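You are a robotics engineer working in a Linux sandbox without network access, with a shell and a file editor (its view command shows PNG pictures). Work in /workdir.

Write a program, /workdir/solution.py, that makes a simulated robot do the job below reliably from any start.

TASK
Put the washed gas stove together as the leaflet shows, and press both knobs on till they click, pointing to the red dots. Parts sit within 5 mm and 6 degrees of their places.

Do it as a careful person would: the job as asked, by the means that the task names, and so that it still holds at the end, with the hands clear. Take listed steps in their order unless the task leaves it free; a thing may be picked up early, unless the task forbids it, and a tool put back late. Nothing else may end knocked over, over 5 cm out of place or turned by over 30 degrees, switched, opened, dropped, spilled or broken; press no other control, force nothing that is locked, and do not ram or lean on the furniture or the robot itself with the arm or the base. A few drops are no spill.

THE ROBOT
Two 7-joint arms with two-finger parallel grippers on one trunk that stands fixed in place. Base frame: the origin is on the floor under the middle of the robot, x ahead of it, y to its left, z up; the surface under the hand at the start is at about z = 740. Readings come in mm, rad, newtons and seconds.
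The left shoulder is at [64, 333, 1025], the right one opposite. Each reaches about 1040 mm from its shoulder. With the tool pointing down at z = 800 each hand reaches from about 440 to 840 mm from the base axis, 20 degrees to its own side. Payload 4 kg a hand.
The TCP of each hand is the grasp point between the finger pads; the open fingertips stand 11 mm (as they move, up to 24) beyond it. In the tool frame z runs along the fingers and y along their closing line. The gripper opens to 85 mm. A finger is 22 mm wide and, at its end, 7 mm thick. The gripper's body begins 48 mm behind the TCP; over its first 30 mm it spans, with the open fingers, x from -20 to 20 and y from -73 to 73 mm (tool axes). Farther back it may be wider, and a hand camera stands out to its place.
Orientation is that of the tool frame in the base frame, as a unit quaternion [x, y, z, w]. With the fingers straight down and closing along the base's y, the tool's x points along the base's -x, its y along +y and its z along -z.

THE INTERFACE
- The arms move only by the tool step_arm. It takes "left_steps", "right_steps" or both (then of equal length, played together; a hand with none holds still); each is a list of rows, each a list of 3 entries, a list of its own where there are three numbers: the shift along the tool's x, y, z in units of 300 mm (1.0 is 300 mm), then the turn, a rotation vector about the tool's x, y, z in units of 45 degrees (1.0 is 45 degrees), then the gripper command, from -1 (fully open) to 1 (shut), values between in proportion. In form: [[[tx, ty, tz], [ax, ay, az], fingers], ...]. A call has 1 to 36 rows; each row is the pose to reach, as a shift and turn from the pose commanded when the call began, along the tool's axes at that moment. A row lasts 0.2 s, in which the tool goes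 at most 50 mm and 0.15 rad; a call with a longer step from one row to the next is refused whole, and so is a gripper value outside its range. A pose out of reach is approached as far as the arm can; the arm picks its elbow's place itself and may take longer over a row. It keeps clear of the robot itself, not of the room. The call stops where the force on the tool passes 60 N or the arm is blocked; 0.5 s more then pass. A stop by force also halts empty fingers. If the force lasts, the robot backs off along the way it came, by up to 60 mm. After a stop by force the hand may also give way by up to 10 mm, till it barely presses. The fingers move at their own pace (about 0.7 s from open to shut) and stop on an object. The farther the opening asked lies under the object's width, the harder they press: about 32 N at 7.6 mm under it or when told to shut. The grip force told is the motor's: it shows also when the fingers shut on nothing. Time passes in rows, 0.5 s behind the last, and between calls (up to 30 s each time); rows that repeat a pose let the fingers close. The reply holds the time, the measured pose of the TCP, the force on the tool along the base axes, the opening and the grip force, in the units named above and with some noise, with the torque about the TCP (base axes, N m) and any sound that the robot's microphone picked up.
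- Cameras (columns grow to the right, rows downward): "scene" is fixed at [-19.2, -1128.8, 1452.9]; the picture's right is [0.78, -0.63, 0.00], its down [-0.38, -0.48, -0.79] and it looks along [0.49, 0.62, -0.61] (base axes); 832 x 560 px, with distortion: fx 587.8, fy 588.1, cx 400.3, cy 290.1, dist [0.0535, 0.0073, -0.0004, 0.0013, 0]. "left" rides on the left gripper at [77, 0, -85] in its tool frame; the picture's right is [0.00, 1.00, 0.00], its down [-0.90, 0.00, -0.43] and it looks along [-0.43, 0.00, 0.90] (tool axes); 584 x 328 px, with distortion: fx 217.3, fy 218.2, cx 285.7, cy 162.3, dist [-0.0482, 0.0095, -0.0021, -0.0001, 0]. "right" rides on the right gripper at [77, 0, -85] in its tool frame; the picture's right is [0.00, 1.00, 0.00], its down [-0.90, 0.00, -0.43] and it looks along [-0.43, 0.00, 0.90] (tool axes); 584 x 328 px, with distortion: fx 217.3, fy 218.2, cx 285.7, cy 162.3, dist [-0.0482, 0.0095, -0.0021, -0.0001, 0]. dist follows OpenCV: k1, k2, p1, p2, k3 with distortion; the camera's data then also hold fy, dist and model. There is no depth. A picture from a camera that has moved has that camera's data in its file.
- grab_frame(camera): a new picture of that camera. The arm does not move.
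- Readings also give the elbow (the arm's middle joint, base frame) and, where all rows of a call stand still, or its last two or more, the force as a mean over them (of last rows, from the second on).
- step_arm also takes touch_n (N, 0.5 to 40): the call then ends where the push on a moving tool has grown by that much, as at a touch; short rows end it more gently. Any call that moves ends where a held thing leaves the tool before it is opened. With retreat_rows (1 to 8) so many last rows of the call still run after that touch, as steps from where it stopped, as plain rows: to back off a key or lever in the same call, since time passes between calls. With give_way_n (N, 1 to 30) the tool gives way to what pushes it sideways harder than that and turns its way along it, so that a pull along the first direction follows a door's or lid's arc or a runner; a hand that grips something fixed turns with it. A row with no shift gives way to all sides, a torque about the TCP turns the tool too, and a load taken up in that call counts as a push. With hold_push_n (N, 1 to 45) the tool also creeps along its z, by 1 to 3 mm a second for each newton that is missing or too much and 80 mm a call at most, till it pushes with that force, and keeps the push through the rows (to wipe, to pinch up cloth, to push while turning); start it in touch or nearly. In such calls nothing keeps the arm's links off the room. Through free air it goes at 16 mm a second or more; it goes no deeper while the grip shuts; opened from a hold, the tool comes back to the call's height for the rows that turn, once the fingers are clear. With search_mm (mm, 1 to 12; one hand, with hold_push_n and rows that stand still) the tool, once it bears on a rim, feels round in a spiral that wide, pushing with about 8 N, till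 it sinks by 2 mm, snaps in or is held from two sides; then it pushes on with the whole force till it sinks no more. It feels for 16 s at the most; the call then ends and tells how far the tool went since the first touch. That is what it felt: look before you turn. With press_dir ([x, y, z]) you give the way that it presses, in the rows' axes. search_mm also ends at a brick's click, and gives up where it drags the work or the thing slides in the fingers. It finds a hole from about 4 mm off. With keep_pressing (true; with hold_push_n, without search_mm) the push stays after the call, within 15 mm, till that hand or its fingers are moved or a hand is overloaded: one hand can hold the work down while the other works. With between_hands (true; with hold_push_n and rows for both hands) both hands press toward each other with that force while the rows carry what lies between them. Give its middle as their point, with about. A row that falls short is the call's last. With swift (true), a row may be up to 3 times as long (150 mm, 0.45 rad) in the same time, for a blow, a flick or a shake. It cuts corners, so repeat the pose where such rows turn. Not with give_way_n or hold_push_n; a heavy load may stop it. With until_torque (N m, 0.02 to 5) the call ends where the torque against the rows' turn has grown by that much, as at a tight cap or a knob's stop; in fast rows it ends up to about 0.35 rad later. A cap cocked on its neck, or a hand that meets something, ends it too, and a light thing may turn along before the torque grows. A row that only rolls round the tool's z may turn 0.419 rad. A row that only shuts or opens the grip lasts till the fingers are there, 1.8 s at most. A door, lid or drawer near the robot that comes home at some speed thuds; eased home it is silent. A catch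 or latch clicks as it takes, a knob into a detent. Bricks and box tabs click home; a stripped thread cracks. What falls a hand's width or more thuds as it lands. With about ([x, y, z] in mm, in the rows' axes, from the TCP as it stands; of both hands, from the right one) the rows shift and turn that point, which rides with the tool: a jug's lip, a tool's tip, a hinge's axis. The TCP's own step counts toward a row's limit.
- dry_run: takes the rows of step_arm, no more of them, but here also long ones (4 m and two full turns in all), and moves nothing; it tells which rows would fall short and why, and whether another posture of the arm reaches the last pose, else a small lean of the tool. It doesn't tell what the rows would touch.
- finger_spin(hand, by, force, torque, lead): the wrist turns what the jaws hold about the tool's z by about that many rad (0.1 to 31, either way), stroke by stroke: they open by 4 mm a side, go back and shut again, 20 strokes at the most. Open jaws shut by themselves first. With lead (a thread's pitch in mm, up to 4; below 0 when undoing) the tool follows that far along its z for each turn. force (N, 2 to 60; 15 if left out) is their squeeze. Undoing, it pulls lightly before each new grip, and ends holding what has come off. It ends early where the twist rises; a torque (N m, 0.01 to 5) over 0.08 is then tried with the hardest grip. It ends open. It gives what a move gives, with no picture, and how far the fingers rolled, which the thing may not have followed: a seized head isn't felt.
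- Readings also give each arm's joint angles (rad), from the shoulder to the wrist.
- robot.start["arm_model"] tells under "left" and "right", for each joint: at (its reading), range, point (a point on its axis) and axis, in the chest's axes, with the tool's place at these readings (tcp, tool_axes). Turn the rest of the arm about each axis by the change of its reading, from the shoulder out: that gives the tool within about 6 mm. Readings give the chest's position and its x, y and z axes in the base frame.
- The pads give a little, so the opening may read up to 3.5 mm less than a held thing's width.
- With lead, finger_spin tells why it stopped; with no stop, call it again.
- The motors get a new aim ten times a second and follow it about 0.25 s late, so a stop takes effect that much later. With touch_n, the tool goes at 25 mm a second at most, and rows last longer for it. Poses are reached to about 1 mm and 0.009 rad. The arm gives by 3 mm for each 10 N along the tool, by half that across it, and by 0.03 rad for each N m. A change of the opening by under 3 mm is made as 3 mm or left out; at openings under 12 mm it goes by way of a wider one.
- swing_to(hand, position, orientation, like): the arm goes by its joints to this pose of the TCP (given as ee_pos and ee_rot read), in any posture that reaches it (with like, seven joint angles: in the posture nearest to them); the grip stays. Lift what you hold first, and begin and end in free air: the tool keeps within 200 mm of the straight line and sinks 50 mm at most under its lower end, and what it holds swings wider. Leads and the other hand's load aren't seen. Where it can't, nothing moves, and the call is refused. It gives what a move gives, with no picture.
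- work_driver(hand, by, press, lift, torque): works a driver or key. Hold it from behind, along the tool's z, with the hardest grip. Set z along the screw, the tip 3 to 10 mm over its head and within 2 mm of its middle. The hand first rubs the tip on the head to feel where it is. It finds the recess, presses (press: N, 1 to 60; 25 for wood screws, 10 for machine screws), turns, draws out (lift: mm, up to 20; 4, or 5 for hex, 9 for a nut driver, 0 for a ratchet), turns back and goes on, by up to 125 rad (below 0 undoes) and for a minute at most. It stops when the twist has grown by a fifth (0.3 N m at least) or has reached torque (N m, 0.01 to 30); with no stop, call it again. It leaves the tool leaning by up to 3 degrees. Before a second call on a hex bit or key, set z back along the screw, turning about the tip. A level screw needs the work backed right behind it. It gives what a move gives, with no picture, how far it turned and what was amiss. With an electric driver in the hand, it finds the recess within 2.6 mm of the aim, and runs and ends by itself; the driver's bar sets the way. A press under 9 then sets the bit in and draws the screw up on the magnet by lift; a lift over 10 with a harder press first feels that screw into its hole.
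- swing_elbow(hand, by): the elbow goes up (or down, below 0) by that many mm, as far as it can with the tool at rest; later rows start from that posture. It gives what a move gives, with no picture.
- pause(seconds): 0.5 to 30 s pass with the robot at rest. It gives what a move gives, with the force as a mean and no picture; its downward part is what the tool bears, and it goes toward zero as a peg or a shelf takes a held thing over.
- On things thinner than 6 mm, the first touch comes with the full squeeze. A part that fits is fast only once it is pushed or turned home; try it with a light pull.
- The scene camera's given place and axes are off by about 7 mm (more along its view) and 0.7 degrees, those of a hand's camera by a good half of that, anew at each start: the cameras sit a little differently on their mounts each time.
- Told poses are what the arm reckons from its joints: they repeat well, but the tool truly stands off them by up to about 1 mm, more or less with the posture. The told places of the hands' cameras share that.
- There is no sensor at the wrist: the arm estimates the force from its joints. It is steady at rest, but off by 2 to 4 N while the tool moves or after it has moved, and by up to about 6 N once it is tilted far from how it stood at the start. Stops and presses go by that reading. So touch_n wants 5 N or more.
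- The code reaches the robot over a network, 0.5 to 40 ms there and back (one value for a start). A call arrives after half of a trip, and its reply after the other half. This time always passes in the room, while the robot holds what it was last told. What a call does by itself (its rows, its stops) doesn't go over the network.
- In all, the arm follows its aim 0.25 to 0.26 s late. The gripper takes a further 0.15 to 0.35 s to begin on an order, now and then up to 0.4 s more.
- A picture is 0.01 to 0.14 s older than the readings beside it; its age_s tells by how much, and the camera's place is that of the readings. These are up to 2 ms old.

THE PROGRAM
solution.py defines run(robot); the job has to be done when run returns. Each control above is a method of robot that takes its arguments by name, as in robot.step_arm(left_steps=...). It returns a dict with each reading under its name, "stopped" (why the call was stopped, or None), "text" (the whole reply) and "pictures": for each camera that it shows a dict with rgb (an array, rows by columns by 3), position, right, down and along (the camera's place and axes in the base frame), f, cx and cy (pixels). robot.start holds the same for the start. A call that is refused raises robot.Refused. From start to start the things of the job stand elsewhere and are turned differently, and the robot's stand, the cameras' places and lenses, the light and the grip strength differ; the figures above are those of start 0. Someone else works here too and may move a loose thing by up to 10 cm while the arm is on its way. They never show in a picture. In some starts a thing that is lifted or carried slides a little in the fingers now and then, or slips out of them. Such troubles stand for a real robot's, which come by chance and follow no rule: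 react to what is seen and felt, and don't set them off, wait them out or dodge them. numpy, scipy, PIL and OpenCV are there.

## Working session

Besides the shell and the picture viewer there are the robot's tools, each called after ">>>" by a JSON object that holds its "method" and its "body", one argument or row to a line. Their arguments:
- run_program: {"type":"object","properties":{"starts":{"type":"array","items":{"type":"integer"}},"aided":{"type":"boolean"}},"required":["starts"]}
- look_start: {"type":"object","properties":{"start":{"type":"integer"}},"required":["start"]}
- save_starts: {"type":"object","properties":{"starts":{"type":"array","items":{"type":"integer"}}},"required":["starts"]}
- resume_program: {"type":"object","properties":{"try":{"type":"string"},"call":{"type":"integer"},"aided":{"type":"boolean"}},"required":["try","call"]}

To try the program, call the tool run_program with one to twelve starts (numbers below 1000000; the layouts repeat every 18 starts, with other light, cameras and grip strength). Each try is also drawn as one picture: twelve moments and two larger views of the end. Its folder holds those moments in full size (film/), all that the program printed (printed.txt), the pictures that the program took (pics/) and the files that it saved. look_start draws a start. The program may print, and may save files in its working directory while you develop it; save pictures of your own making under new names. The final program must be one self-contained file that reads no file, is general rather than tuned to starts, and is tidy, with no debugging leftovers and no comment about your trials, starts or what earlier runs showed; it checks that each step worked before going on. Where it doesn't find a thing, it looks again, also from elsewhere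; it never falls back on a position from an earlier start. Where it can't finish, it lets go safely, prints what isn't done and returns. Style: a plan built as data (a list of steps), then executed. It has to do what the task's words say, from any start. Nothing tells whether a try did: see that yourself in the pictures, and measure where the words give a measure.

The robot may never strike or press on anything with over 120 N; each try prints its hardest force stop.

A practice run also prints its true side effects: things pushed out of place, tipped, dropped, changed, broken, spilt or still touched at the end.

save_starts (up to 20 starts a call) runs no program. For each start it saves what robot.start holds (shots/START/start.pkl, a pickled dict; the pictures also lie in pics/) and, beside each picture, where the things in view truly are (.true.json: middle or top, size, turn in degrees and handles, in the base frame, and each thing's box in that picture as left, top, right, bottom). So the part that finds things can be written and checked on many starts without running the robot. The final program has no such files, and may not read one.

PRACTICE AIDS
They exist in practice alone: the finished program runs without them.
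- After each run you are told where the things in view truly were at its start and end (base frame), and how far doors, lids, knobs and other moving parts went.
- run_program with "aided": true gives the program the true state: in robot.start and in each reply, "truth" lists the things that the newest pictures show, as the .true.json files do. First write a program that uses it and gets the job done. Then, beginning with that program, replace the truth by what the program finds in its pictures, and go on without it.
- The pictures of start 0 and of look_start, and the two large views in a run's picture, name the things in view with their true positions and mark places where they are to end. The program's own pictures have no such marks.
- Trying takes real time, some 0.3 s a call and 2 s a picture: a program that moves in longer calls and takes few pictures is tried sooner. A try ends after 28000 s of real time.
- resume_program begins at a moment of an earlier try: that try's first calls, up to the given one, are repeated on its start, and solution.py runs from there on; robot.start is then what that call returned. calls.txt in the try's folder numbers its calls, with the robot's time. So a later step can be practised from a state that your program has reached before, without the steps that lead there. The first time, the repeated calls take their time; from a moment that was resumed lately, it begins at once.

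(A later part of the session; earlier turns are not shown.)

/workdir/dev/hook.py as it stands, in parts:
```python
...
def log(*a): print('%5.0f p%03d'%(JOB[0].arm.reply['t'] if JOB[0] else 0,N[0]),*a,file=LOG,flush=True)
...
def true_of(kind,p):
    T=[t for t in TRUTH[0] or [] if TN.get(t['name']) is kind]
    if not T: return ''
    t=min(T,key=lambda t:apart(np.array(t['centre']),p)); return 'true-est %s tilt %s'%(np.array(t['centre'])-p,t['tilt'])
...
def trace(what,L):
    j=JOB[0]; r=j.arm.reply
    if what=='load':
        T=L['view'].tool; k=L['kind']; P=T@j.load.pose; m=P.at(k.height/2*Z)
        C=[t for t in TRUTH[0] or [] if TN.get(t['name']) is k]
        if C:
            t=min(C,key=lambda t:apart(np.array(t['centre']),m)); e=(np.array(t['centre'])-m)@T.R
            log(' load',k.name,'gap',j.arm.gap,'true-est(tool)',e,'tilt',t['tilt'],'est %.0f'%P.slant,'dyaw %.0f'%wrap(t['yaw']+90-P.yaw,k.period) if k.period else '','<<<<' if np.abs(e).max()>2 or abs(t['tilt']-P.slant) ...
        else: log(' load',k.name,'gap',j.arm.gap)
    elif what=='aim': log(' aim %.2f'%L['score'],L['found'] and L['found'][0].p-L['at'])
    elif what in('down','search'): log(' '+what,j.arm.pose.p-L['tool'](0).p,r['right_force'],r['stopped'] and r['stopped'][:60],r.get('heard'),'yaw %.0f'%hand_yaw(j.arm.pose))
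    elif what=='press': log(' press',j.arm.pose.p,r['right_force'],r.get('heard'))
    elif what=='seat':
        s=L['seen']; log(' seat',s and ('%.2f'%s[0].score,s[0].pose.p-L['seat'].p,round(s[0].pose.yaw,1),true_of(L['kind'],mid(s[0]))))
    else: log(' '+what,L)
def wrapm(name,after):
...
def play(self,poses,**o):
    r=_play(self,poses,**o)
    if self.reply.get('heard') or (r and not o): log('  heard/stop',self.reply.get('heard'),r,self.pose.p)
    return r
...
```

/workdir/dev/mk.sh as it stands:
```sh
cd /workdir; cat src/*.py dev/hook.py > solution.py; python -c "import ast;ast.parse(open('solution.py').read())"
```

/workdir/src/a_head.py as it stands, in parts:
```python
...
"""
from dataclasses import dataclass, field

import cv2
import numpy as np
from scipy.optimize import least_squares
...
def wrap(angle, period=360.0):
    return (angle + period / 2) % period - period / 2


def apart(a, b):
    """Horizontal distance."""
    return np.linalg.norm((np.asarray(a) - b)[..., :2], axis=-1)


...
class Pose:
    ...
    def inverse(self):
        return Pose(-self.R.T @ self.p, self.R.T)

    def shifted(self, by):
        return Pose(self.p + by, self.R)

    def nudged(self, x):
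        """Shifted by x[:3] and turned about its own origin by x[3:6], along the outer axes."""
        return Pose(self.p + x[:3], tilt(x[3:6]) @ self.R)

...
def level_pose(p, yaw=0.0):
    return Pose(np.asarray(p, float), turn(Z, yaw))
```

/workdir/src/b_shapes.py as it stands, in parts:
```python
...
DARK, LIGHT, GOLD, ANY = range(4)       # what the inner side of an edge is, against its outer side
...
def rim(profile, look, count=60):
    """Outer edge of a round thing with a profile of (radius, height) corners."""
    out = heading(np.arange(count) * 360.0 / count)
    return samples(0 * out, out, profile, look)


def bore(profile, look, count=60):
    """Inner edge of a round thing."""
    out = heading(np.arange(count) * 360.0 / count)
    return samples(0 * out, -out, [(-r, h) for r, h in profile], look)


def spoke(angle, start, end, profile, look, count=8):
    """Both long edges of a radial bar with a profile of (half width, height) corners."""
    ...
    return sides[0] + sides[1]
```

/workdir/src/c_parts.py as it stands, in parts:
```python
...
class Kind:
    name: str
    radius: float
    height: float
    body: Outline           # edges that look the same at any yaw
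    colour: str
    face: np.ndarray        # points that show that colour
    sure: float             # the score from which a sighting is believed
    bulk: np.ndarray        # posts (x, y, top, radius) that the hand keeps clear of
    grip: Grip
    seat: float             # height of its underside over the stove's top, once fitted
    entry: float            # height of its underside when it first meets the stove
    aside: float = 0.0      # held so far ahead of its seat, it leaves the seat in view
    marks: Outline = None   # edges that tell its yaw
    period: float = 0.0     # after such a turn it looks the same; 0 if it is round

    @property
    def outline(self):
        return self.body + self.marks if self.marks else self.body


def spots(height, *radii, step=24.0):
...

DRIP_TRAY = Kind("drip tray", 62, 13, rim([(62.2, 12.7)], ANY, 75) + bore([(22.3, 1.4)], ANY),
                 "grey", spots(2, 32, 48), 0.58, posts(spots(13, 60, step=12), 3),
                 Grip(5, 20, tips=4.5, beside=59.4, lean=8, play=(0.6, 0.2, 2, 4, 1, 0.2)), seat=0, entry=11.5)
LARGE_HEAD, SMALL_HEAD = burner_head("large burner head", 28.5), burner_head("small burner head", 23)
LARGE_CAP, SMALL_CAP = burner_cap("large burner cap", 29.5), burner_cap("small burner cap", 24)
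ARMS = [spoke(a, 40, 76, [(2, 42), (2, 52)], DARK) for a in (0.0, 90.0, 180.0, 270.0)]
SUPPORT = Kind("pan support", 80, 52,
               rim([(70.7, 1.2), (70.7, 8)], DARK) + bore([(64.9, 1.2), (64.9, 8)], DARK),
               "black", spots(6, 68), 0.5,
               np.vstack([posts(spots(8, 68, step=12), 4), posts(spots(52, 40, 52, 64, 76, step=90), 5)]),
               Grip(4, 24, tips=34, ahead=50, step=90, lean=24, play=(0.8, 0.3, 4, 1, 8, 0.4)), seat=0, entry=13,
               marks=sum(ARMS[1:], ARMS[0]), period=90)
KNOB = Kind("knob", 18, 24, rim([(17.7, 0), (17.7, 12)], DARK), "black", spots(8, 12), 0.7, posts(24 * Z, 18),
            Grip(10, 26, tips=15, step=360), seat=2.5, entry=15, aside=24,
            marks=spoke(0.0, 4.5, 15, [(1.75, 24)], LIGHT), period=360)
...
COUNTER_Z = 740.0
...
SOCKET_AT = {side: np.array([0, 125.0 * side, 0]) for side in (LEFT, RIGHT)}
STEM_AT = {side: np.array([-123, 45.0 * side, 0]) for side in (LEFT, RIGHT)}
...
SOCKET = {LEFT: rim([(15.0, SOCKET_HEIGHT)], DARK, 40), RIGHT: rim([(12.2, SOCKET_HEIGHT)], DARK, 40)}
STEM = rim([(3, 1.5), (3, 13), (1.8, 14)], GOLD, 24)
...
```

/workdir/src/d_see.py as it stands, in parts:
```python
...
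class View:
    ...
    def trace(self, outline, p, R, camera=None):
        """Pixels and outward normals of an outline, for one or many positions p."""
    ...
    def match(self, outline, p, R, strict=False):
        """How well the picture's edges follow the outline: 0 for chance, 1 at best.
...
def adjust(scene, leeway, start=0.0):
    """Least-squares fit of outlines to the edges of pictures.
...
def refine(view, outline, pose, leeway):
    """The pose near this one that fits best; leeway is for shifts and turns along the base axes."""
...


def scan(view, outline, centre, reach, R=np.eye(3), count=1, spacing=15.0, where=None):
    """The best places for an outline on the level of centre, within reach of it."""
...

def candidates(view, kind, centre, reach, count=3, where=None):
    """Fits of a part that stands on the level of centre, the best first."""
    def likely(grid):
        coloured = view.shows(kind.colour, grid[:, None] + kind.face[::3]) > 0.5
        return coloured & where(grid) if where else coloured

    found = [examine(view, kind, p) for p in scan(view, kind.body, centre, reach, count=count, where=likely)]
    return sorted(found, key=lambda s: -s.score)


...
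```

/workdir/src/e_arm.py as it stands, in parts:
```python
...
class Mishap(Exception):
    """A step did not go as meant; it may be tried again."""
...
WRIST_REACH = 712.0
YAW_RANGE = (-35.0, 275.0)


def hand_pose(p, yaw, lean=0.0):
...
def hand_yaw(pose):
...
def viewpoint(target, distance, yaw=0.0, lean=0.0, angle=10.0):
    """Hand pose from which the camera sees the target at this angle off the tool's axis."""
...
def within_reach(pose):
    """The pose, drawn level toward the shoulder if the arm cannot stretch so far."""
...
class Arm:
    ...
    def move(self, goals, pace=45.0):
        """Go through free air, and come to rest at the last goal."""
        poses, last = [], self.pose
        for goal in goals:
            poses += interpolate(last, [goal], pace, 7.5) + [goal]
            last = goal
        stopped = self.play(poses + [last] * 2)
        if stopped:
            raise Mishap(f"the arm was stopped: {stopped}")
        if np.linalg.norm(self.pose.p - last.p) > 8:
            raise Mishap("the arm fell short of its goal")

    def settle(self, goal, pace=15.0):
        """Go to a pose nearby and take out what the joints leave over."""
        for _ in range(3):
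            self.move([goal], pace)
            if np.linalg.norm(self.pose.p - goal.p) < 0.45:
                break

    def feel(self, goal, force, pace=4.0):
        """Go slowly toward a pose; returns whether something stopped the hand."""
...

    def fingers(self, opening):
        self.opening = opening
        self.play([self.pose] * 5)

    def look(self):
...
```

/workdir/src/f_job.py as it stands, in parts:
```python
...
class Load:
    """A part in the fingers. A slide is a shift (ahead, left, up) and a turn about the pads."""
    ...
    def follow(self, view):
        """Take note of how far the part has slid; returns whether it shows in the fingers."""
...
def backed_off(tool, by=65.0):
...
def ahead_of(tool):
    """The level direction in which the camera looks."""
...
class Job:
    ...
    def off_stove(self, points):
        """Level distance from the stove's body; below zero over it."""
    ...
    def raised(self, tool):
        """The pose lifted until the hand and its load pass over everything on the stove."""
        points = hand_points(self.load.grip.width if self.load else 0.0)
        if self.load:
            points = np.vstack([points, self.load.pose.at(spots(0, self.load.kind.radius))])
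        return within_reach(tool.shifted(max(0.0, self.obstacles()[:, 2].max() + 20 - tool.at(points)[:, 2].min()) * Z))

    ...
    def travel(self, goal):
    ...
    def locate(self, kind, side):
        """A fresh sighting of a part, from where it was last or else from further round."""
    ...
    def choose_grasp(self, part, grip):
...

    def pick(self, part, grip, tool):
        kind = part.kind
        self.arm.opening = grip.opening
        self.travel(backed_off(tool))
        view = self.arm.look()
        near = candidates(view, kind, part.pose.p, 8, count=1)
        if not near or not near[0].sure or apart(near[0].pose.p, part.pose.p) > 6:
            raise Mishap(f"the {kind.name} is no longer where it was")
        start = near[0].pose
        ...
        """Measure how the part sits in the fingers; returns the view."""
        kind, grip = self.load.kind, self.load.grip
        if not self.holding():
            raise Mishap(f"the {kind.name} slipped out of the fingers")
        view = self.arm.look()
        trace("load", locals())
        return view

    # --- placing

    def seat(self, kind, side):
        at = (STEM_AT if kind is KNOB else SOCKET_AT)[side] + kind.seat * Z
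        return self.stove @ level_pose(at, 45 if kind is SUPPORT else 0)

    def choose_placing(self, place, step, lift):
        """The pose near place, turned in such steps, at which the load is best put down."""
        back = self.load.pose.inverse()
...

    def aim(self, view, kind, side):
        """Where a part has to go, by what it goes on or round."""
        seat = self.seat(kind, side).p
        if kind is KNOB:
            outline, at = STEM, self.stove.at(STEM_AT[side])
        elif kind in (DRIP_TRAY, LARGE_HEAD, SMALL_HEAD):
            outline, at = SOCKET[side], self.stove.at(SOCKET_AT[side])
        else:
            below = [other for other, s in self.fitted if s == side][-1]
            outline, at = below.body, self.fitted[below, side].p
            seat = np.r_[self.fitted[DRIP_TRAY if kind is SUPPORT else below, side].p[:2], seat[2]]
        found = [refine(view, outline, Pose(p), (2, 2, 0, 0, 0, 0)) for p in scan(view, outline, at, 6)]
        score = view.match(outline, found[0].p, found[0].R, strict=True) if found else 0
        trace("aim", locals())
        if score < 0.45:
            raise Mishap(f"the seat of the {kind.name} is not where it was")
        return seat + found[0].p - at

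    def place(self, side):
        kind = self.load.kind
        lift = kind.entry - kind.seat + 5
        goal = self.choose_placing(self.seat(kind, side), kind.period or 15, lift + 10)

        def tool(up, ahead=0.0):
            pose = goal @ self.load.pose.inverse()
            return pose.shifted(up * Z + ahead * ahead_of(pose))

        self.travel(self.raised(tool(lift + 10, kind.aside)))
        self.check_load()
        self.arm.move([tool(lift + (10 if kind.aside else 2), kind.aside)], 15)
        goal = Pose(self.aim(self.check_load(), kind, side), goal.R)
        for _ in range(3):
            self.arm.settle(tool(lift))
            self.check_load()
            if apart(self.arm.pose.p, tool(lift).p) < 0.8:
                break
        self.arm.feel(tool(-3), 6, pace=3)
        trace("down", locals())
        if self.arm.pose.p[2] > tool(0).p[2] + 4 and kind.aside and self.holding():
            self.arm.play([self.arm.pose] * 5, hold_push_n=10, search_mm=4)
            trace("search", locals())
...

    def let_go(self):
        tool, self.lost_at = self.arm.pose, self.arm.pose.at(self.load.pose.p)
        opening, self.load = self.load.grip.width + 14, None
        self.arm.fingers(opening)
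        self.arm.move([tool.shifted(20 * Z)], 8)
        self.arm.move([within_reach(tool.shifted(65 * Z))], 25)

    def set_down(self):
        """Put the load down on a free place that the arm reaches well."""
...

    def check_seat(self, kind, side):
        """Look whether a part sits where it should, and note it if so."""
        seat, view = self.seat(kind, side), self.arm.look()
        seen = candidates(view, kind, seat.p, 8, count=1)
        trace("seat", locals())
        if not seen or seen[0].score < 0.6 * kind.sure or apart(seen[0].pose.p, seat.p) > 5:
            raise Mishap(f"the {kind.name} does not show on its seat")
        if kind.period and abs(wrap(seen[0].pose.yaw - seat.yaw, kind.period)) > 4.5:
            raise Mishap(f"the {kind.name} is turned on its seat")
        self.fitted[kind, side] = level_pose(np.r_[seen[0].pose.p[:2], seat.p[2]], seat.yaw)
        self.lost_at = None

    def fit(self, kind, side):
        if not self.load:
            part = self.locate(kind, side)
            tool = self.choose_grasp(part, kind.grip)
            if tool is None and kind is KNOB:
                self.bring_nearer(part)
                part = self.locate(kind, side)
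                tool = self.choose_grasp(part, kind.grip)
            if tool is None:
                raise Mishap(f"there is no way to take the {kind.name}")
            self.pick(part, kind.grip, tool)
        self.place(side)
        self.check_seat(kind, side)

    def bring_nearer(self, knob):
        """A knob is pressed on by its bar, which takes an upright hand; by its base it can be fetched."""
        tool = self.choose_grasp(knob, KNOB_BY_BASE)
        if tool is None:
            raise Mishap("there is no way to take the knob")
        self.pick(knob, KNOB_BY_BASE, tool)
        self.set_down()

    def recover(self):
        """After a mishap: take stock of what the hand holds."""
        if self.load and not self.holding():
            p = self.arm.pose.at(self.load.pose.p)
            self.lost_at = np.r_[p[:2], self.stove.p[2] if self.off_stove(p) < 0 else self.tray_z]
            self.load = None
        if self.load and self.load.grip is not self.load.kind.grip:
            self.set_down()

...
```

```bash
cd /workdir && python - <<'E'
def sub(path,pairs):
    s=open(path).read()
    for a,b in pairs:
        assert s.count(a)==1,(path,a,s.count(a)); s=s.replace(a,b)
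    open(path,'w').write(s)
def cut(path,start,end,new):
    s=open(path).read(); a=s.index(start); b=s.index(end,a); open(path,'w').write(s[:a]+new+s[b:])
open('dev/ed.py','w').write('''def sub(path,pairs):
    s=open(path).read()
    for a,b in pairs:
        assert s.count(a)==1,(path,a,s.count(a)); s=s.replace(a,b)
    open(path,'w').write(s)
def cut(path,start,end,new):
    s=open(path).read(); a=s.index(start); b=s.index(end,a); open(path,'w').write(s[:a]+new+s[b:])
''')
sub('src/c_parts.py',[('''    period: float = 0.0     # after such a turn it looks the same; 0 if it is round
''','''    period: float = 0.0     # after such a turn it looks the same; 0 if it is round
    shell: Outline = None   # the edges that stand out on its seat, if not all of them do
'''),
('''DRIP_TRAY = Kind("drip tray", 62, 13, rim([(62.2, 12.7)], ANY, 75) + bore([(22.3, 1.4)], ANY),''','''TRAY_RIM = rim([(62.2, 12.7)], ANY, 75)
DRIP_TRAY = Kind("drip tray", 62, 13, TRAY_RIM + bore([(22.3, 1.4)], ANY),'''),
('''play=(0.6, 0.2, 2, 4, 1, 0.2)), seat=0, entry=11.5)''','''play=(0.6, 0.2, 2, 4, 1, 0.2)),
                 seat=0, entry=11.5, shell=TRAY_RIM + bore([(59.2, 2.2), (59.8, 12.7)], ANY, 75))'''),
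('''ARMS = [spoke(a, 40, 76, [(2, 42), (2, 52)], DARK) for a in (0.0, 90.0, 180.0, 270.0)]
SUPPORT = Kind("pan support", 80, 52,
               rim([(70.7, 1.2), (70.7, 8)], DARK) + bore([(64.9, 1.2), (64.9, 8)], DARK),''','''RING = rim([(70.7, 1.2), (70.7, 8)], DARK)
ARMS = reduce(add, [spoke(a, 40, 76, [(2, 42), (2, 52)], DARK) for a in (0.0, 90.0, 180.0, 270.0)])
SUPPORT = Kind("pan support", 80, 52, RING + bore([(64.9, 1.2), (64.9, 8)], DARK),'''),
('''play=(0.8, 0.3, 4, 1, 8, 0.4)), seat=0, entry=13,
               marks=sum(ARMS[1:], ARMS[0]), period=90)''','''play=(0.8, 0.3, 4, 1, 8, 0.4)),
               seat=0, entry=13, marks=ARMS, period=90, shell=RING + ARMS)''')])
sub('src/a_head.py',[('from dataclasses import dataclass, field\n','from dataclasses import dataclass, field\nfrom functools import reduce\nfrom operator import add\n')])
sub('src/d_see.py',[('def candidates(view, kind, centre, reach, count=3, where=None):','def candidates(view, kind, centre, reach, spacing=15.0, where=None):'),
('scan(view, kind.body, centre, reach, count=count, where=likely)]','scan(view, kind.body, centre, reach, np.eye(3), 3, spacing, likely)]')])
cut('src/e_arm.py','        stopped = self.play(poses + [last] * 2)','    def settle','''        for rows in (poses, [last]):
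            stopped = self.play(rows + [last] * 2)
            if stopped:
                raise Mishap(f"the arm was stopped: {stopped}")
            if np.linalg.norm(self.pose.p - last.p) < 3:
                return
        if np.linalg.norm(self.pose.p - last.p) > 8:
            raise Mishap("the arm fell short of its goal")

''')
sub('src/e_arm.py',[('''    def fingers(self''','''    def push(self, force, rows, **options):
        """Press along the tool for some rows, then take the push off again; returns whether it clicked."""
        self.play([self.pose] * rows, hold_push_n=force, **options)
        clicked = any(word in str(self.reply.get("heard", "")) for word in ("snap", "click"))
        self.play([self.pose @ Pose(-GIVE * np.clip(self.reply[self.side + "_force"][2], 0, force) * Z)] * 3)
        return clicked

    def fingers(self'''),
('''    @property
    def heard_click(self):
        return any(word in str(self.reply.get("heard", "")) for word in ("snap", "click"))

''',''),
('YAW_RANGE = (-35.0, 275.0)\n','YAW_RANGE = (-35.0, 275.0)\nGIVE = 0.3      # mm by which the arm yields to a newton along the tool\n')])
cut('src/f_job.py','    def pick(self','    # --- placing','''    def size_up(self, part):
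        """The pose of a part, from its sighting and a second look from close by."""
        kind, view = part.kind, self.arm.look()
        near = candidates(view, kind, part.pose.p, 8, spacing=3)
        if not near or near[0].score < 0.85 * kind.sure or apart(near[0].pose.p, part.pose.p) > 6:
            raise Mishap(f"the {kind.name} is no longer where it was")
        start = near[0].pose
        pose = start.nudged(adjust(lambda x: [(v, None, kind.outline, start.nudged(x)) for v in (part.view, view)],
                                   (3, 3, 3, 3, 3, 3)))
        trace("size", locals())
        for z in (self.tray_z, COUNTER_Z, self.stove.p[2]):
            if abs(pose.p[2] - z) < 2.5 and pose.slant < 3:
                pose = refine(view, kind.outline, level_pose([*pose.p[:2], z], pose.yaw), (2, 2, 0, 0, 0, 2))
                break
        spin = wrap(pose.yaw - part.pose.yaw, kind.period) if kind.period else 0
        return pose @ level_pose([0, 0, 0], part.pose.yaw + spin - pose.yaw)

    def pick(self, part, grip, tool):
        kind = part.kind
        self.arm.opening = grip.opening
        self.travel(backed_off(tool))
        pose = self.size_up(part)
        tool = pose @ part.pose.inverse() @ tool
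        self.arm.move([backed_off(tool, 40)])
        if self.arm.feel(tool, 9) and np.linalg.norm(self.arm.pose.p - tool.p) > 3:
            self.arm.move([backed_off(tool)], 15)
            raise Mishap(f"the fingers met something beside the {kind.name}")
        self.arm.fingers(0)
        load = None
        if abs(self.arm.gap - grip.width) < 3:
            view = self.arm.look()
            load = Load(kind, grip, pose.shifted(((view.tool.p - tool.p) @ tool.R[:, 1]) * tool.R[:, 1]), view)
        if not load or not load.follow(view):
            self.arm.fingers(grip.opening)
            self.arm.move([backed_off(tool)], 15)
            raise Mishap(f"the fingers missed the {kind.name}")
        self.load, self.lost_at = load, None
        trace("load", locals())
        self.loose.remove(part)
        if kind is DRIP_TRAY and self.off_stove(pose.p) > 0:
            self.vacated.append(pose.p)
        self.arm.move([self.arm.pose.shifted(30 * Z)], 10)

    def holding(self):
        return self.load.grip.width - 3 < self.arm.gap

    def check_load(self):
        """Measure how the part sits in the fingers; returns the view."""
        kind, view = self.load.kind, self.arm.look()
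        if not self.holding():
            raise Mishap(f"the {kind.name} slipped out of the fingers")
        shown = self.load.follow(view)
        trace("load", locals())
        if not shown:
            raise Mishap(f"the {kind.name} does not show in the fingers")
        return view

''')
cut('src/f_job.py','    def aim(self','    def let_go','''    def aim(self, view, kind, side):
        """Where a part has to go, by what it goes on or round."""
        seat = self.seat(kind, side).p
        if kind is KNOB:
            outline, at = STEM, self.stove.at(STEM_AT[side])
        elif kind in (DRIP_TRAY, LARGE_HEAD, SMALL_HEAD):
            outline, at = SOCKET[side], self.stove.at(SOCKET_AT[side])
        else:
            below = DRIP_TRAY if kind is SUPPORT else [k for k, s in self.fitted if s == side][-1]
            outline, at = below.shell or below.body, self.seat(below, side).p
        found = [refine(view, outline, Pose(p), (2, 2, 0, 0, 0, 0)) for p in scan(view, outline, at, 6)]
        score = view.match(outline, found[0].p, found[0].R, strict=True) if found else 0
        trace("aim", locals())
        if score < 0.3:
            raise Mishap(f"the seat of the {kind.name} is not where it was")
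        return seat + (found[0].p - at) * (0.6 if kind is SUPPORT else 1)

    def place(self, side):
        kind = self.load.kind
        lift = kind.entry - kind.seat + 5
        goal = self.choose_placing(self.seat(kind, side), kind.period or 15, lift + 10)

        def tool(up, ahead=0.0):
            pose = goal @ self.load.pose.inverse()
            return pose.shifted(up * Z + ahead * ahead_of(pose))

        def down():
            return self.arm.pose.p[2] < tool(0).p[2] + 4

        self.travel(self.raised(tool(lift + 10, kind.aside)))
        self.check_load()
        self.arm.move([tool(lift + (10 if kind.aside else 2), kind.aside)], 15)
        goal = Pose(self.aim(self.check_load(), kind, side), goal.R)
        for _ in range(3):
            self.arm.settle(tool(lift))
            self.check_load()
            if apart(self.arm.pose.p, tool(lift).p) < 0.8:
                break
        self.arm.feel(tool(-3), 6, pace=3)
        trace("down", locals())
        if not down() and kind.aside and self.holding():
            self.arm.push(10, 5, search_mm=4)
            trace("search", locals())
        if not down() or not self.holding():
            trouble = "did not go down on its seat"
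        elif kind is KNOB and not (self.arm.push(26, 10) or self.arm.push(36, 10)):
            trouble = "did not click"
        else:
            return self.let_go()
        self.arm.move([self.arm.pose.shifted((lift + 5) * Z)], 8)
        raise Mishap(f"the {kind.name} {trouble}")

''')
cut('src/f_job.py','    def check_seat','    def fit(self','''    def shows_seated(self, view, kind, side):
        seat, outline = self.seat(kind, side), kind.shell or kind.outline
        for p in scan(view, outline, seat.p, 7, seat.R):
            pose = refine(view, outline, Pose(p, seat.R), (2, 2, 0, 0, 0, 2))
            score = view.match(outline, pose.p, pose.R, strict=True)
            trace("seat", locals())
            return (score > 0.7 * kind.sure and apart(pose.p, seat.p) < 4
                    and (not kind.period or abs(wrap(pose.yaw - seat.yaw)) < 4))
        return False

    def seated(self, kind, side):
        """Look whether a part sits where it should; in doubt from a second side."""
        yaw = hand_yaw(self.arm.pose)
        for yaw, distance in ((yaw, 190), (yaw + (50 if yaw < 90 else -50), 220)):
            self.travel(self.raised(viewpoint(self.seat(kind, side).p, distance, yaw, 0, 14)))
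            if self.shows_seated(self.arm.look(), kind, side):
                return True
        return False

''')
cut('src/f_job.py','        self.place(side)\n','    def bring_nearer','''        self.place(side)
        if not self.seated(kind, side):
            raise Mishap(f"the {kind.name} does not show on its seat")
        self.fitted[kind, side], self.lost_at = self.seat(kind, side), None

''')
sub('src/f_job.py',[('''        if self.load and self.load.grip is not self.load.kind.grip:
            self.set_down()''','''        if self.load:
            self.set_down()'''),
('''        if not self.load:
            part = self.locate(kind, side)
            tool = self.choose_grasp(part, kind.grip)
            if tool is None and kind is KNOB:
                self.bring_nearer(part)
                part = self.locate(kind, side)
                tool = self.choose_grasp(part, kind.grip)
            if tool is None:
                raise Mishap(f"there is no way to take the {kind.name}")
            self.pick(part, kind.grip, tool)
''','''        part = self.locate(kind, side)
        tool = self.choose_grasp(part, kind.grip)
        if tool is None and kind is KNOB:
            self.bring_nearer(part)
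            part = self.locate(kind, side)
            tool = self.choose_grasp(part, kind.grip)
        if tool is None:
            raise Mishap(f"there is no way to take the {kind.name}")
        self.pick(part, kind.grip, tool)
'''),
('''        self.arm.move([tool.shifted(20 * Z)], 8)
        self.arm.move([within_reach(tool.shifted(65 * Z))], 25)
''','''        self.arm.move([tool.shifted(25 * Z)], 8)
''')])
h=open('dev/hook.py').read()
a=h.index("            t=min(C,key"); b=h.index("        else: log(' load',k.name,'gap',j.arm.gap)")
h=h[:a]+'''            t=min(C,key=lambda t:apart(np.array(t['centre']),m)); e=(np.array(t['centre'])-m)@(T@j.load.pads).R
            log(' load',k.name,'gap',j.arm.gap,'err',e,'tilt',t['tilt'],'est %.0f'%P.slant,'dyaw %.0f'%wrap(t['yaw']+90-P.yaw,k.period) if k.period else '','slide %s'%j.load.slide if j.load.slide.any() else '','<<<<' if np.abs(e).max()>2 or abs(t['tilt']-P.slant)>2 else '')
'''+h[b:]
h=h.replace("log(' load',k.name,'gap',j.arm.gap)","log(' load',k.name,'gap',j.arm.gap,'slide %s'%j.load.slide if j.load.slide.any() else '')")
a=h.index("    elif what=='seat':"); b=h.index("    else: log(' '+what,L)")
h=h[:a]+'''    elif what=='seat': log(' seat',L['kind'].name,'%.2f'%L['score'],L['pose'].p-L['seat'].p,'%.1f'%L['pose'].yaw,true_of(L['kind'],L['pose'].at(L['kind'].height/2*Z)))
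    elif what=='size': log(' size',L['kind'].name,'%.2f'%L['near'][0].score,L['pose'].p,'slant %.1f'%L['pose'].slant,true_of(L['kind'],L['pose'].at(L['kind'].height/2*Z)))
'''+h[b:]
h=h.replace("r['stopped'] and r['stopped'][:60]","r['stopped'] and r['stopped'][29:60]")
open('dev/hook.py','w').write(h)
E
cat > dev/sum.sh <<'E'
# short digest of the logs of a run
for d in /workdir/runs/$1_start*; do echo "== ${d##*/}"; grep -E "${2:-<<<<|PRINT|left the|search|slide}" $d/log.txt | sed 's/stopped in row//; s/(right hand)//; s/; the commanded pose is now the measured one//; s/burner //; s/  */ /g' | cut -c1-${3:-140}; done
E
sh dev/mk.sh
```

```text
(no output)
```

>>> {"method": "run_program", "body": {
  "starts": [7,8,9,10,11,12],
  "aided": true
}}

```text
start 7: the program ran to its end; ended at 482 s after 312 calls; force stops 0; side effects: none; picture: runs/014_start7/film.png
truly, at the start (base frame, mm): gas stove middle [450.0, -401.0, 784.0], turned -90.0 degrees; drip tray middle [371.0, -788.0, 750.0], turned -32.0 degrees; large burner head middle [496.0, -907.0, 757.0], turned -32.0 degrees; large brass burner cap middle [387.0, -923.0, 754.0], turned -32.0 degrees; pan support middle [554.0, -760.0, 770.0], turned -32.0 degrees; drip tray middle [436.0, -42.0, 750.0], turned -42.0 degrees; small burner head middle [525.0, 107.0, 757.0], turned -42.0 degrees; small brass burner cap middle [415.0, 92.0, 754.0], turned -42.0 degrees; pan support middle [620.0, -19.0, 770.0], turned -42.0 degrees; stove knob middle [600.0, -888.0, 756.0], turned -52.0 degrees; stove knob middle [629.0, 117.0, 756.0], turned -112.0 degrees; light blue tray middle [534.0, 23.0, 745.0], turned -87.0 degrees; leaflet middle [720.0, -381.0, 873.0], turned -85.0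 degrees; blue tray middle [482.0, -823.0, 745.0], turned -77.0 degrees
truly, at the end (base frame, mm): gas stove middle [450.0, -401.0, 784.0], turned -90.0 degrees; drip tray middle [475.0, -515.0, 821.0], turned -31.0 degrees; large burner head middle [474.0, -266.0, 830.0], turned -16.0 degrees; large brass burner cap middle [473.0, -267.0, 847.0], turned -31.0 degrees; pan support middle [475.0, -514.0, 841.0], turned -45.0 degrees; drip tray middle [474.0, -266.0, 821.0], turned -42.0 degrees; small burner head middle [474.0, -516.0, 830.0], turned -43.0 degrees; small brass burner cap middle [473.0, -516.0, 847.0], turned -42.0 degrees; pan support middle [476.0, -266.0, 841.0], turned -45.0 degrees; stove knob middle [352.0, -436.0, 829.0], turned -90.0 degrees; stove knob middle [352.0, -346.0, 829.0], turned -90.0 degrees; blue glass cloth middle [381.0, 277.0, 760.0], its own corners [[422.0, 215.0, 753.0], [351.0, 253.0, 741.0], [343.0, 318.0, 741.0], [437.0, 290.0, 757.0]], 21% lying open; leaflet middle [720.0, -381.0, 873.0], turned -85.0 degrees; red dishcloth middle [529.0, 288.0, 757.0], its own corners [[539.0, 296.0, 741.0], [503.0, 258.0, 741.0], [513.0, 356.0, 755.0], [588.0, 328.0, 741.0]], 21% lying open; blue tray middle [482.0, -823.0, 745.0], turned -77.0 degrees
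The stove is put together.

start 8: the program ran to its end; ended at 516 s after 324 calls; force stops 0; side effects: none; picture: runs/014_start8/film.png
truly, at the start (base frame, mm): gas stove middle [400.0, -401.0, 784.0], turned -90.0 degrees; drip tray middle [288.0, -794.0, 750.0], turned -28.0 degrees; large burner head middle [421.0, -904.0, 757.0], turned -28.0 degrees; large brass burner cap middle [313.0, -927.0, 754.0], turned -28.0 degrees; pan support middle [469.0, -754.0, 770.0], turned -28.0 degrees; drip tray middle [403.0, -27.0, 750.0], turned -48.0 degrees; small burner head middle [506.0, 113.0, 757.0], turned -48.0 degrees; small brass burner cap middle [396.0, 109.0, 754.0], turned -48.0 degrees; pan support middle [589.0, -22.0, 770.0], turned -48.0 degrees; stove knob middle [523.0, -878.0, 756.0], turned -48.0 degrees; stove knob middle [611.0, 112.0, 756.0], turned -118.0 degrees; light blue tray middle [506.0, 27.0, 745.0], turned -93.0 degrees; leaflet middle [678.0, -397.0, 873.0], turned -91.0 degrees
truly, at the end (base frame, mm): gas stove middle [400.0, -401.0, 784.0], turned -90.0 degrees; drip tray middle [425.0, -515.0, 821.0], turned -27.0 degrees; large burner head middle [425.0, -266.0, 830.0], turned -28.0 degrees; large brass burner cap middle [424.0, -266.0, 847.0], turned -28.0 degrees; pan support middle [426.0, -515.0, 841.0], turned -44.0 degrees; drip tray middle [424.0, -265.0, 821.0], turned -47.0 degrees; small burner head middle [424.0, -516.0, 830.0], turned -48.0 degrees; small brass burner cap middle [424.0, -517.0, 847.0], turned -48.0 degrees; pan support middle [425.0, -264.0, 841.0], turned -45.0 degrees; stove knob middle [302.0, -436.0, 829.0], turned -89.0 degrees; stove knob middle [302.0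, -346.0, 829.0], turned -90.0 degrees; blue glass cloth middle [331.0, 277.0, 760.0], its own corners [[372.0, 215.0, 753.0], [301.0, 253.0, 741.0], [293.0, 318.0, 741.0], [387.0, 290.0, 757.0]], 21% lying open; red dishcloth middle [479.0, 288.0, 757.0], its own corners [[489.0, 296.0, 741.0], [453.0, 258.0, 741.0], [463.0, 356.0, 755.0], [538.0, 328.0, 741.0]], 21% lying open; leaflet middle [678.0, -397.0, 873.0], turned -91.0 degrees; blue tray middle [401.0, -822.0, 745.0], turned -73.0 degrees
fit the small burner cap on the right: the small burner cap does not show in the fingers
The stove is put together.

start 9: the program ran to its end; ended at 482 s after 308 calls; force stops 0; side effects: none; picture: runs/014_start9/film.png
truly, at the start (base frame, mm): gas stove middle [400.0, -451.0, 784.0], turned -90.0 degrees; drip tray middle [388.0, -785.0, 750.0], turned -52.0 degrees; large burner head middle [465.0, -940.0, 757.0], turned -52.0 degrees; large brass burner cap middle [357.0, -917.0, 754.0], turned -52.0 degrees; pan support middle [570.0, -821.0, 770.0], turned -52.0 degrees; drip tray middle [354.0, -79.0, 750.0], turned -55.0 degrees; small burner head middle [473.0, 46.0, 757.0], turned -55.0 degrees; small brass burner cap middle [363.0, 56.0, 754.0], turned -55.0 degrees; pan support middle [539.0, -98.0, 770.0], turned -55.0 degrees; stove knob middle [569.0, -957.0, 756.0], turned -72.0 degrees; stove knob middle [578.0, 32.0, 756.0], turned -125.0 degrees; light blue tray middle [463.0, -38.0, 745.0], turned -100.0 degrees; green tea towel middle [640.0, 219.0, 760.0], its own corners [[711.0, 229.0, 741.0], [598.0, 242.0, 741.0], [620.0, 144.0, 755.0], [695.0, 129.0, 743.0]], 17% lying open; red dishcloth middle [479.0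, 238.0, 757.0], its own corners [[489.0, 246.0, 741.0], [453.0, 208.0, 741.0], [463.0, 306.0, 755.0], [538.0, 278.0, 741.0]], 21% lying open
truly, at the end (base frame, mm): gas stove middle [400.0, -451.0, 784.0], turned -90.0 degrees; drip tray middle [425.0, -566.0, 821.0], turned -52.0 degrees; large burner head middle [424.0, -316.0, 830.0], turned -52.0 degrees; large brass burner cap middle [424.0, -317.0, 847.0], turned -51.0 degrees; pan support middle [425.0, -567.0, 841.0], turned -45.0 degrees; drip tray middle [424.0, -316.0, 821.0], turned -56.0 degrees; small burner head middle [425.0, -566.0, 830.0], turned -55.0 degrees; small brass burner cap middle [425.0, -566.0, 847.0], turned -56.0 degrees; pan support middle [424.0, -315.0, 841.0], turned -45.0 degrees; stove knob middle [302.0, -486.0, 829.0], turned -90.0 degrees; stove knob middle [302.0, -396.0, 829.0], turned -90.0 degrees; blue glass cloth middle [331.0, 227.0, 760.0], its own corners [[372.0, 165.0, 753.0], [301.0, 203.0, 741.0], [293.0, 268.0, 741.0], [387.0, 240.0, 757.0]], 21% lying open; leaflet middle [674.0, -449.0, 873.0], turned -88.0 degrees; red dishcloth middle [479.0, 238.0, 757.0], its own corners [[489.0, 246.0, 741.0], [453.0, 208.0, 741.0], [463.0, 306.0, 755.0], [538.0, 278.0, 741.0]], 21% lying open; blue tray middle [480.0, -856.0, 745.0], turned -97.0 degrees
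The stove is put together.

start 10: the program ran to its end; ended at 482 s after 309 calls; force stops 0; side effects: none; picture: runs/014_start10/film.png
truly, at the start (base frame, mm): gas stove middle [450.0, -400.0, 784.0], turned -90.0 degrees; drip tray middle [396.0, -772.0, 750.0], turned -39.0 degrees; large burner head middle [506.0, -906.0, 757.0], turned -39.0 degrees; large brass burner cap middle [396.0, -908.0, 754.0], turned -39.0 degrees; pan support middle [582.0, -767.0, 770.0], turned -39.0 degrees; drip tray middle [465.0, -53.0, 750.0], turned -44.0 degrees; small burner head middle [556.0, 94.0, 757.0], turned -44.0 degrees; small brass burner cap middle [447.0, 81.0, 754.0], turned -44.0 degrees; pan support middle [649.0, -34.0, 770.0], turned -44.0 degrees; stove knob middle [611.0, -899.0, 756.0], turned -59.0 degrees; stove knob middle [661.0, 101.0, 756.0], turned -114.0 degrees; light blue tray middle [563.0, 9.0, 745.0], turned -89.0 degrees; blue tray middle [502.0, -821.0, 745.0], turned -84.0 degrees; leaflet middle [740.0, -401.0, 873.0], turned -93.0 degrees
truly, at the end (base frame, mm): gas stove middle [450.0, -400.0, 784.0], turned -90.0 degrees; drip tray middle [475.0, -515.0, 821.0], turned -39.0 degrees; large burner head middle [474.0, -265.0, 830.0], turned -24.0 degrees; large brass burner cap middle [475.0, -266.0, 847.0], turned -38.0 degrees; pan support middle [474.0, -516.0, 841.0], turned -45.0 degrees; drip tray middle [475.0, -266.0, 821.0], turned -44.0 degrees; small burner head middle [475.0, -515.0, 830.0], turned -44.0 degrees; small brass burner cap middle [474.0, -516.0, 847.0], turned -43.0 degrees; pan support middle [474.0, -266.0, 841.0], turned -45.0 degrees; stove knob middle [352.0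, -436.0, 829.0], turned -90.0 degrees; stove knob middle [352.0, -346.0, 829.0], turned -89.0 degrees; blue glass cloth middle [381.0, 277.0, 760.0], its own corners [[422.0, 216.0, 753.0], [351.0, 253.0, 741.0], [343.0, 318.0, 741.0], [437.0, 290.0, 757.0]], 21% lying open; leaflet middle [740.0, -401.0, 873.0], turned -93.0 degrees; red dishcloth middle [529.0, 288.0, 757.0], its own corners [[539.0, 296.0, 741.0], [503.0, 258.0, 741.0], [513.0, 356.0, 755.0], [588.0, 328.0, 741.0]], 21% lying open; blue tray middle [502.0, -821.0, 745.0], turned -84.0 degrees
fit the drip tray on the left: the fingers missed the drip tray
The stove is put together.

start 11: the program ran to its end; ended at 574 s after 376 calls; force stops 0; side effects: none; picture: runs/014_start11/film.png
truly, at the start (base frame, mm): gas stove middle [450.0, -401.0, 784.0], turned -90.0 degrees; drip tray middle [387.0, -780.0, 750.0], turned -42.0 degrees; large burner head middle [489.0, -919.0, 757.0], turned -42.0 degrees; large brass burner cap middle [379.0, -915.0, 754.0], turned -42.0 degrees; pan support middle [572.0, -784.0, 770.0], turned -42.0 degrees; drip tray middle [412.0, -42.0, 750.0], turned -46.0 degrees; small burner head middle [511.0, 101.0, 757.0], turned -46.0 degrees; small brass burner cap middle [401.0, 94.0, 754.0], turned -46.0 degrees; pan support middle [598.0, -32.0, 770.0], turned -46.0 degrees; stove knob middle [595.0, -918.0, 756.0], turned -62.0 degrees; stove knob middle [616.0, 103.0, 756.0], turned -116.0 degrees; light blue tray middle [514.0, 16.0, 745.0], turned -91.0 degrees; leaflet middle [721.0, -415.0, 873.0], turned -88.0 degrees; blue tray middle [490.0, -834.0, 745.0], turned -87.0 degrees
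truly, at the end (base frame, mm): gas stove middle [450.0, -401.0, 784.0], turned -90.0 degrees; drip tray middle [475.0, -516.0, 821.0], turned -40.0 degrees; large burner head middle [474.0, -266.0, 830.0], turned -27.0 degrees; large brass burner cap middle [474.0, -266.0, 847.0], turned -42.0 degrees; pan support middle [475.0, -514.0, 841.0], turned -45.0 degrees; drip tray middle [474.0, -266.0, 821.0], turned -43.0 degrees; small burner head middle [474.0, -516.0, 830.0], turned -47.0 degrees; small brass burner cap middle [473.0, -516.0, 847.0], turned -50.0 degrees; pan support middle [475.0, -265.0, 841.0], turned -44.0 degrees; stove knob middle [352.0, -436.0, 829.0], turned -89.0 degrees; stove knob middle [352.0, -346.0, 829.0], turned -90.0 degrees; blue glass cloth middle [381.0, 277.0, 760.0], its own corners [[422.0, 215.0, 753.0], [351.0, 253.0, 741.0], [343.0, 318.0, 741.0], [437.0, 290.0, 757.0]], 21% lying open; leaflet middle [721.0, -415.0, 873.0], turned -88.0 degrees; red dishcloth middle [529.0, 288.0, 757.0], its own corners [[539.0, 296.0, 741.0], [503.0, 258.0, 741.0], [513.0, 356.0, 755.0], [588.0, 328.0, 741.0]], 21% lying open; blue tray middle [490.0, -834.0, 745.0], turned -87.0 degrees
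fit the drip tray on the left: the drip tray does not show on its seat
fit the drip tray on the left: the drip tray does not show on its seat
fit the drip tray on the right: the drip tray does not show on its seat
The stove is put together.

start 12: the program ran to its end; ended at 504 s after 316 calls; force stops 0; side effects: none; picture: runs/014_start12/film.png
truly, at the start (base frame, mm): gas stove middle [450.0, -351.0, 784.0], turned -90.0 degrees; drip tray middle [430.0, -686.0, 750.0], turned -57.0 degrees; large burner head middle [491.0, -848.0, 757.0], turned -57.0 degrees; large brass burner cap middle [386.0, -814.0, 754.0], turned -57.0 degrees; pan support middle [607.0, -740.0, 770.0], turned -57.0 degrees; drip tray middle [457.0, 6.0, 750.0], turned -41.0 degrees; small burner head middle [541.0, 157.0, 757.0], turned -41.0 degrees; small brass burner cap middle [432.0, 139.0, 754.0], turned -41.0 degrees; pan support middle [640.0, 34.0, 770.0], turned -41.0 degrees; stove knob middle [593.0, -875.0, 756.0], turned -77.0 degrees; stove knob middle [645.0, 170.0, 756.0], turned -111.0 degrees; light blue tray middle [552.0, 73.0, 745.0], turned -86.0 degrees; leaflet middle [730.0, -311.0, 873.0], turned -89.0 degrees; blue tray middle [514.0, -766.0, 745.0], turned -102.0 degrees
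truly, at the end (base frame, mm): gas stove middle [450.0, -351.0, 784.0], turned -90.0 degrees; drip tray middle [476.0, -467.0, 821.0], turned -59.0 degrees; large burner head middle [475.0, -216.0, 830.0], turned -58.0 degrees; large brass burner cap middle [474.0, -215.0, 847.0], turned -58.0 degrees; pan support middle [475.0, -469.0, 841.0], turned -45.0 degrees; drip tray middle [475.0, -216.0, 821.0], turned -40.0 degrees; small burner head middle [474.0, -467.0, 830.0], turned -37.0 degrees; small brass burner cap middle [475.0, -466.0, 847.0], turned -40.0 degrees; pan support middle [475.0, -215.0, 841.0], turned -45.0 degrees; stove knob middle [352.0, -386.0, 829.0], turned -90.0 degrees; stove knob middle [352.0, -296.0, 829.0], turned -90.0 degrees; blue glass cloth middle [381.0, 327.0, 760.0], its own corners [[422.0, 265.0, 753.0], [351.0, 303.0, 741.0], [343.0, 368.0, 741.0], [437.0, 340.0, 757.0]], 21% lying open; red dishcloth middle [529.0, 338.0, 757.0], its own corners [[539.0, 346.0, 741.0], [503.0, 308.0, 741.0], [513.0, 406.0, 755.0], [588.0, 378.0, 741.0]], 21% lying open; leaflet middle [730.0, -311.0, 873.0], turned -89.0 degrees; blue tray middle [514.0, -766.0, 745.0], turned -102.0 degrees
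fit the knob on the left: the fingers missed the knob
The stove is put together.
```

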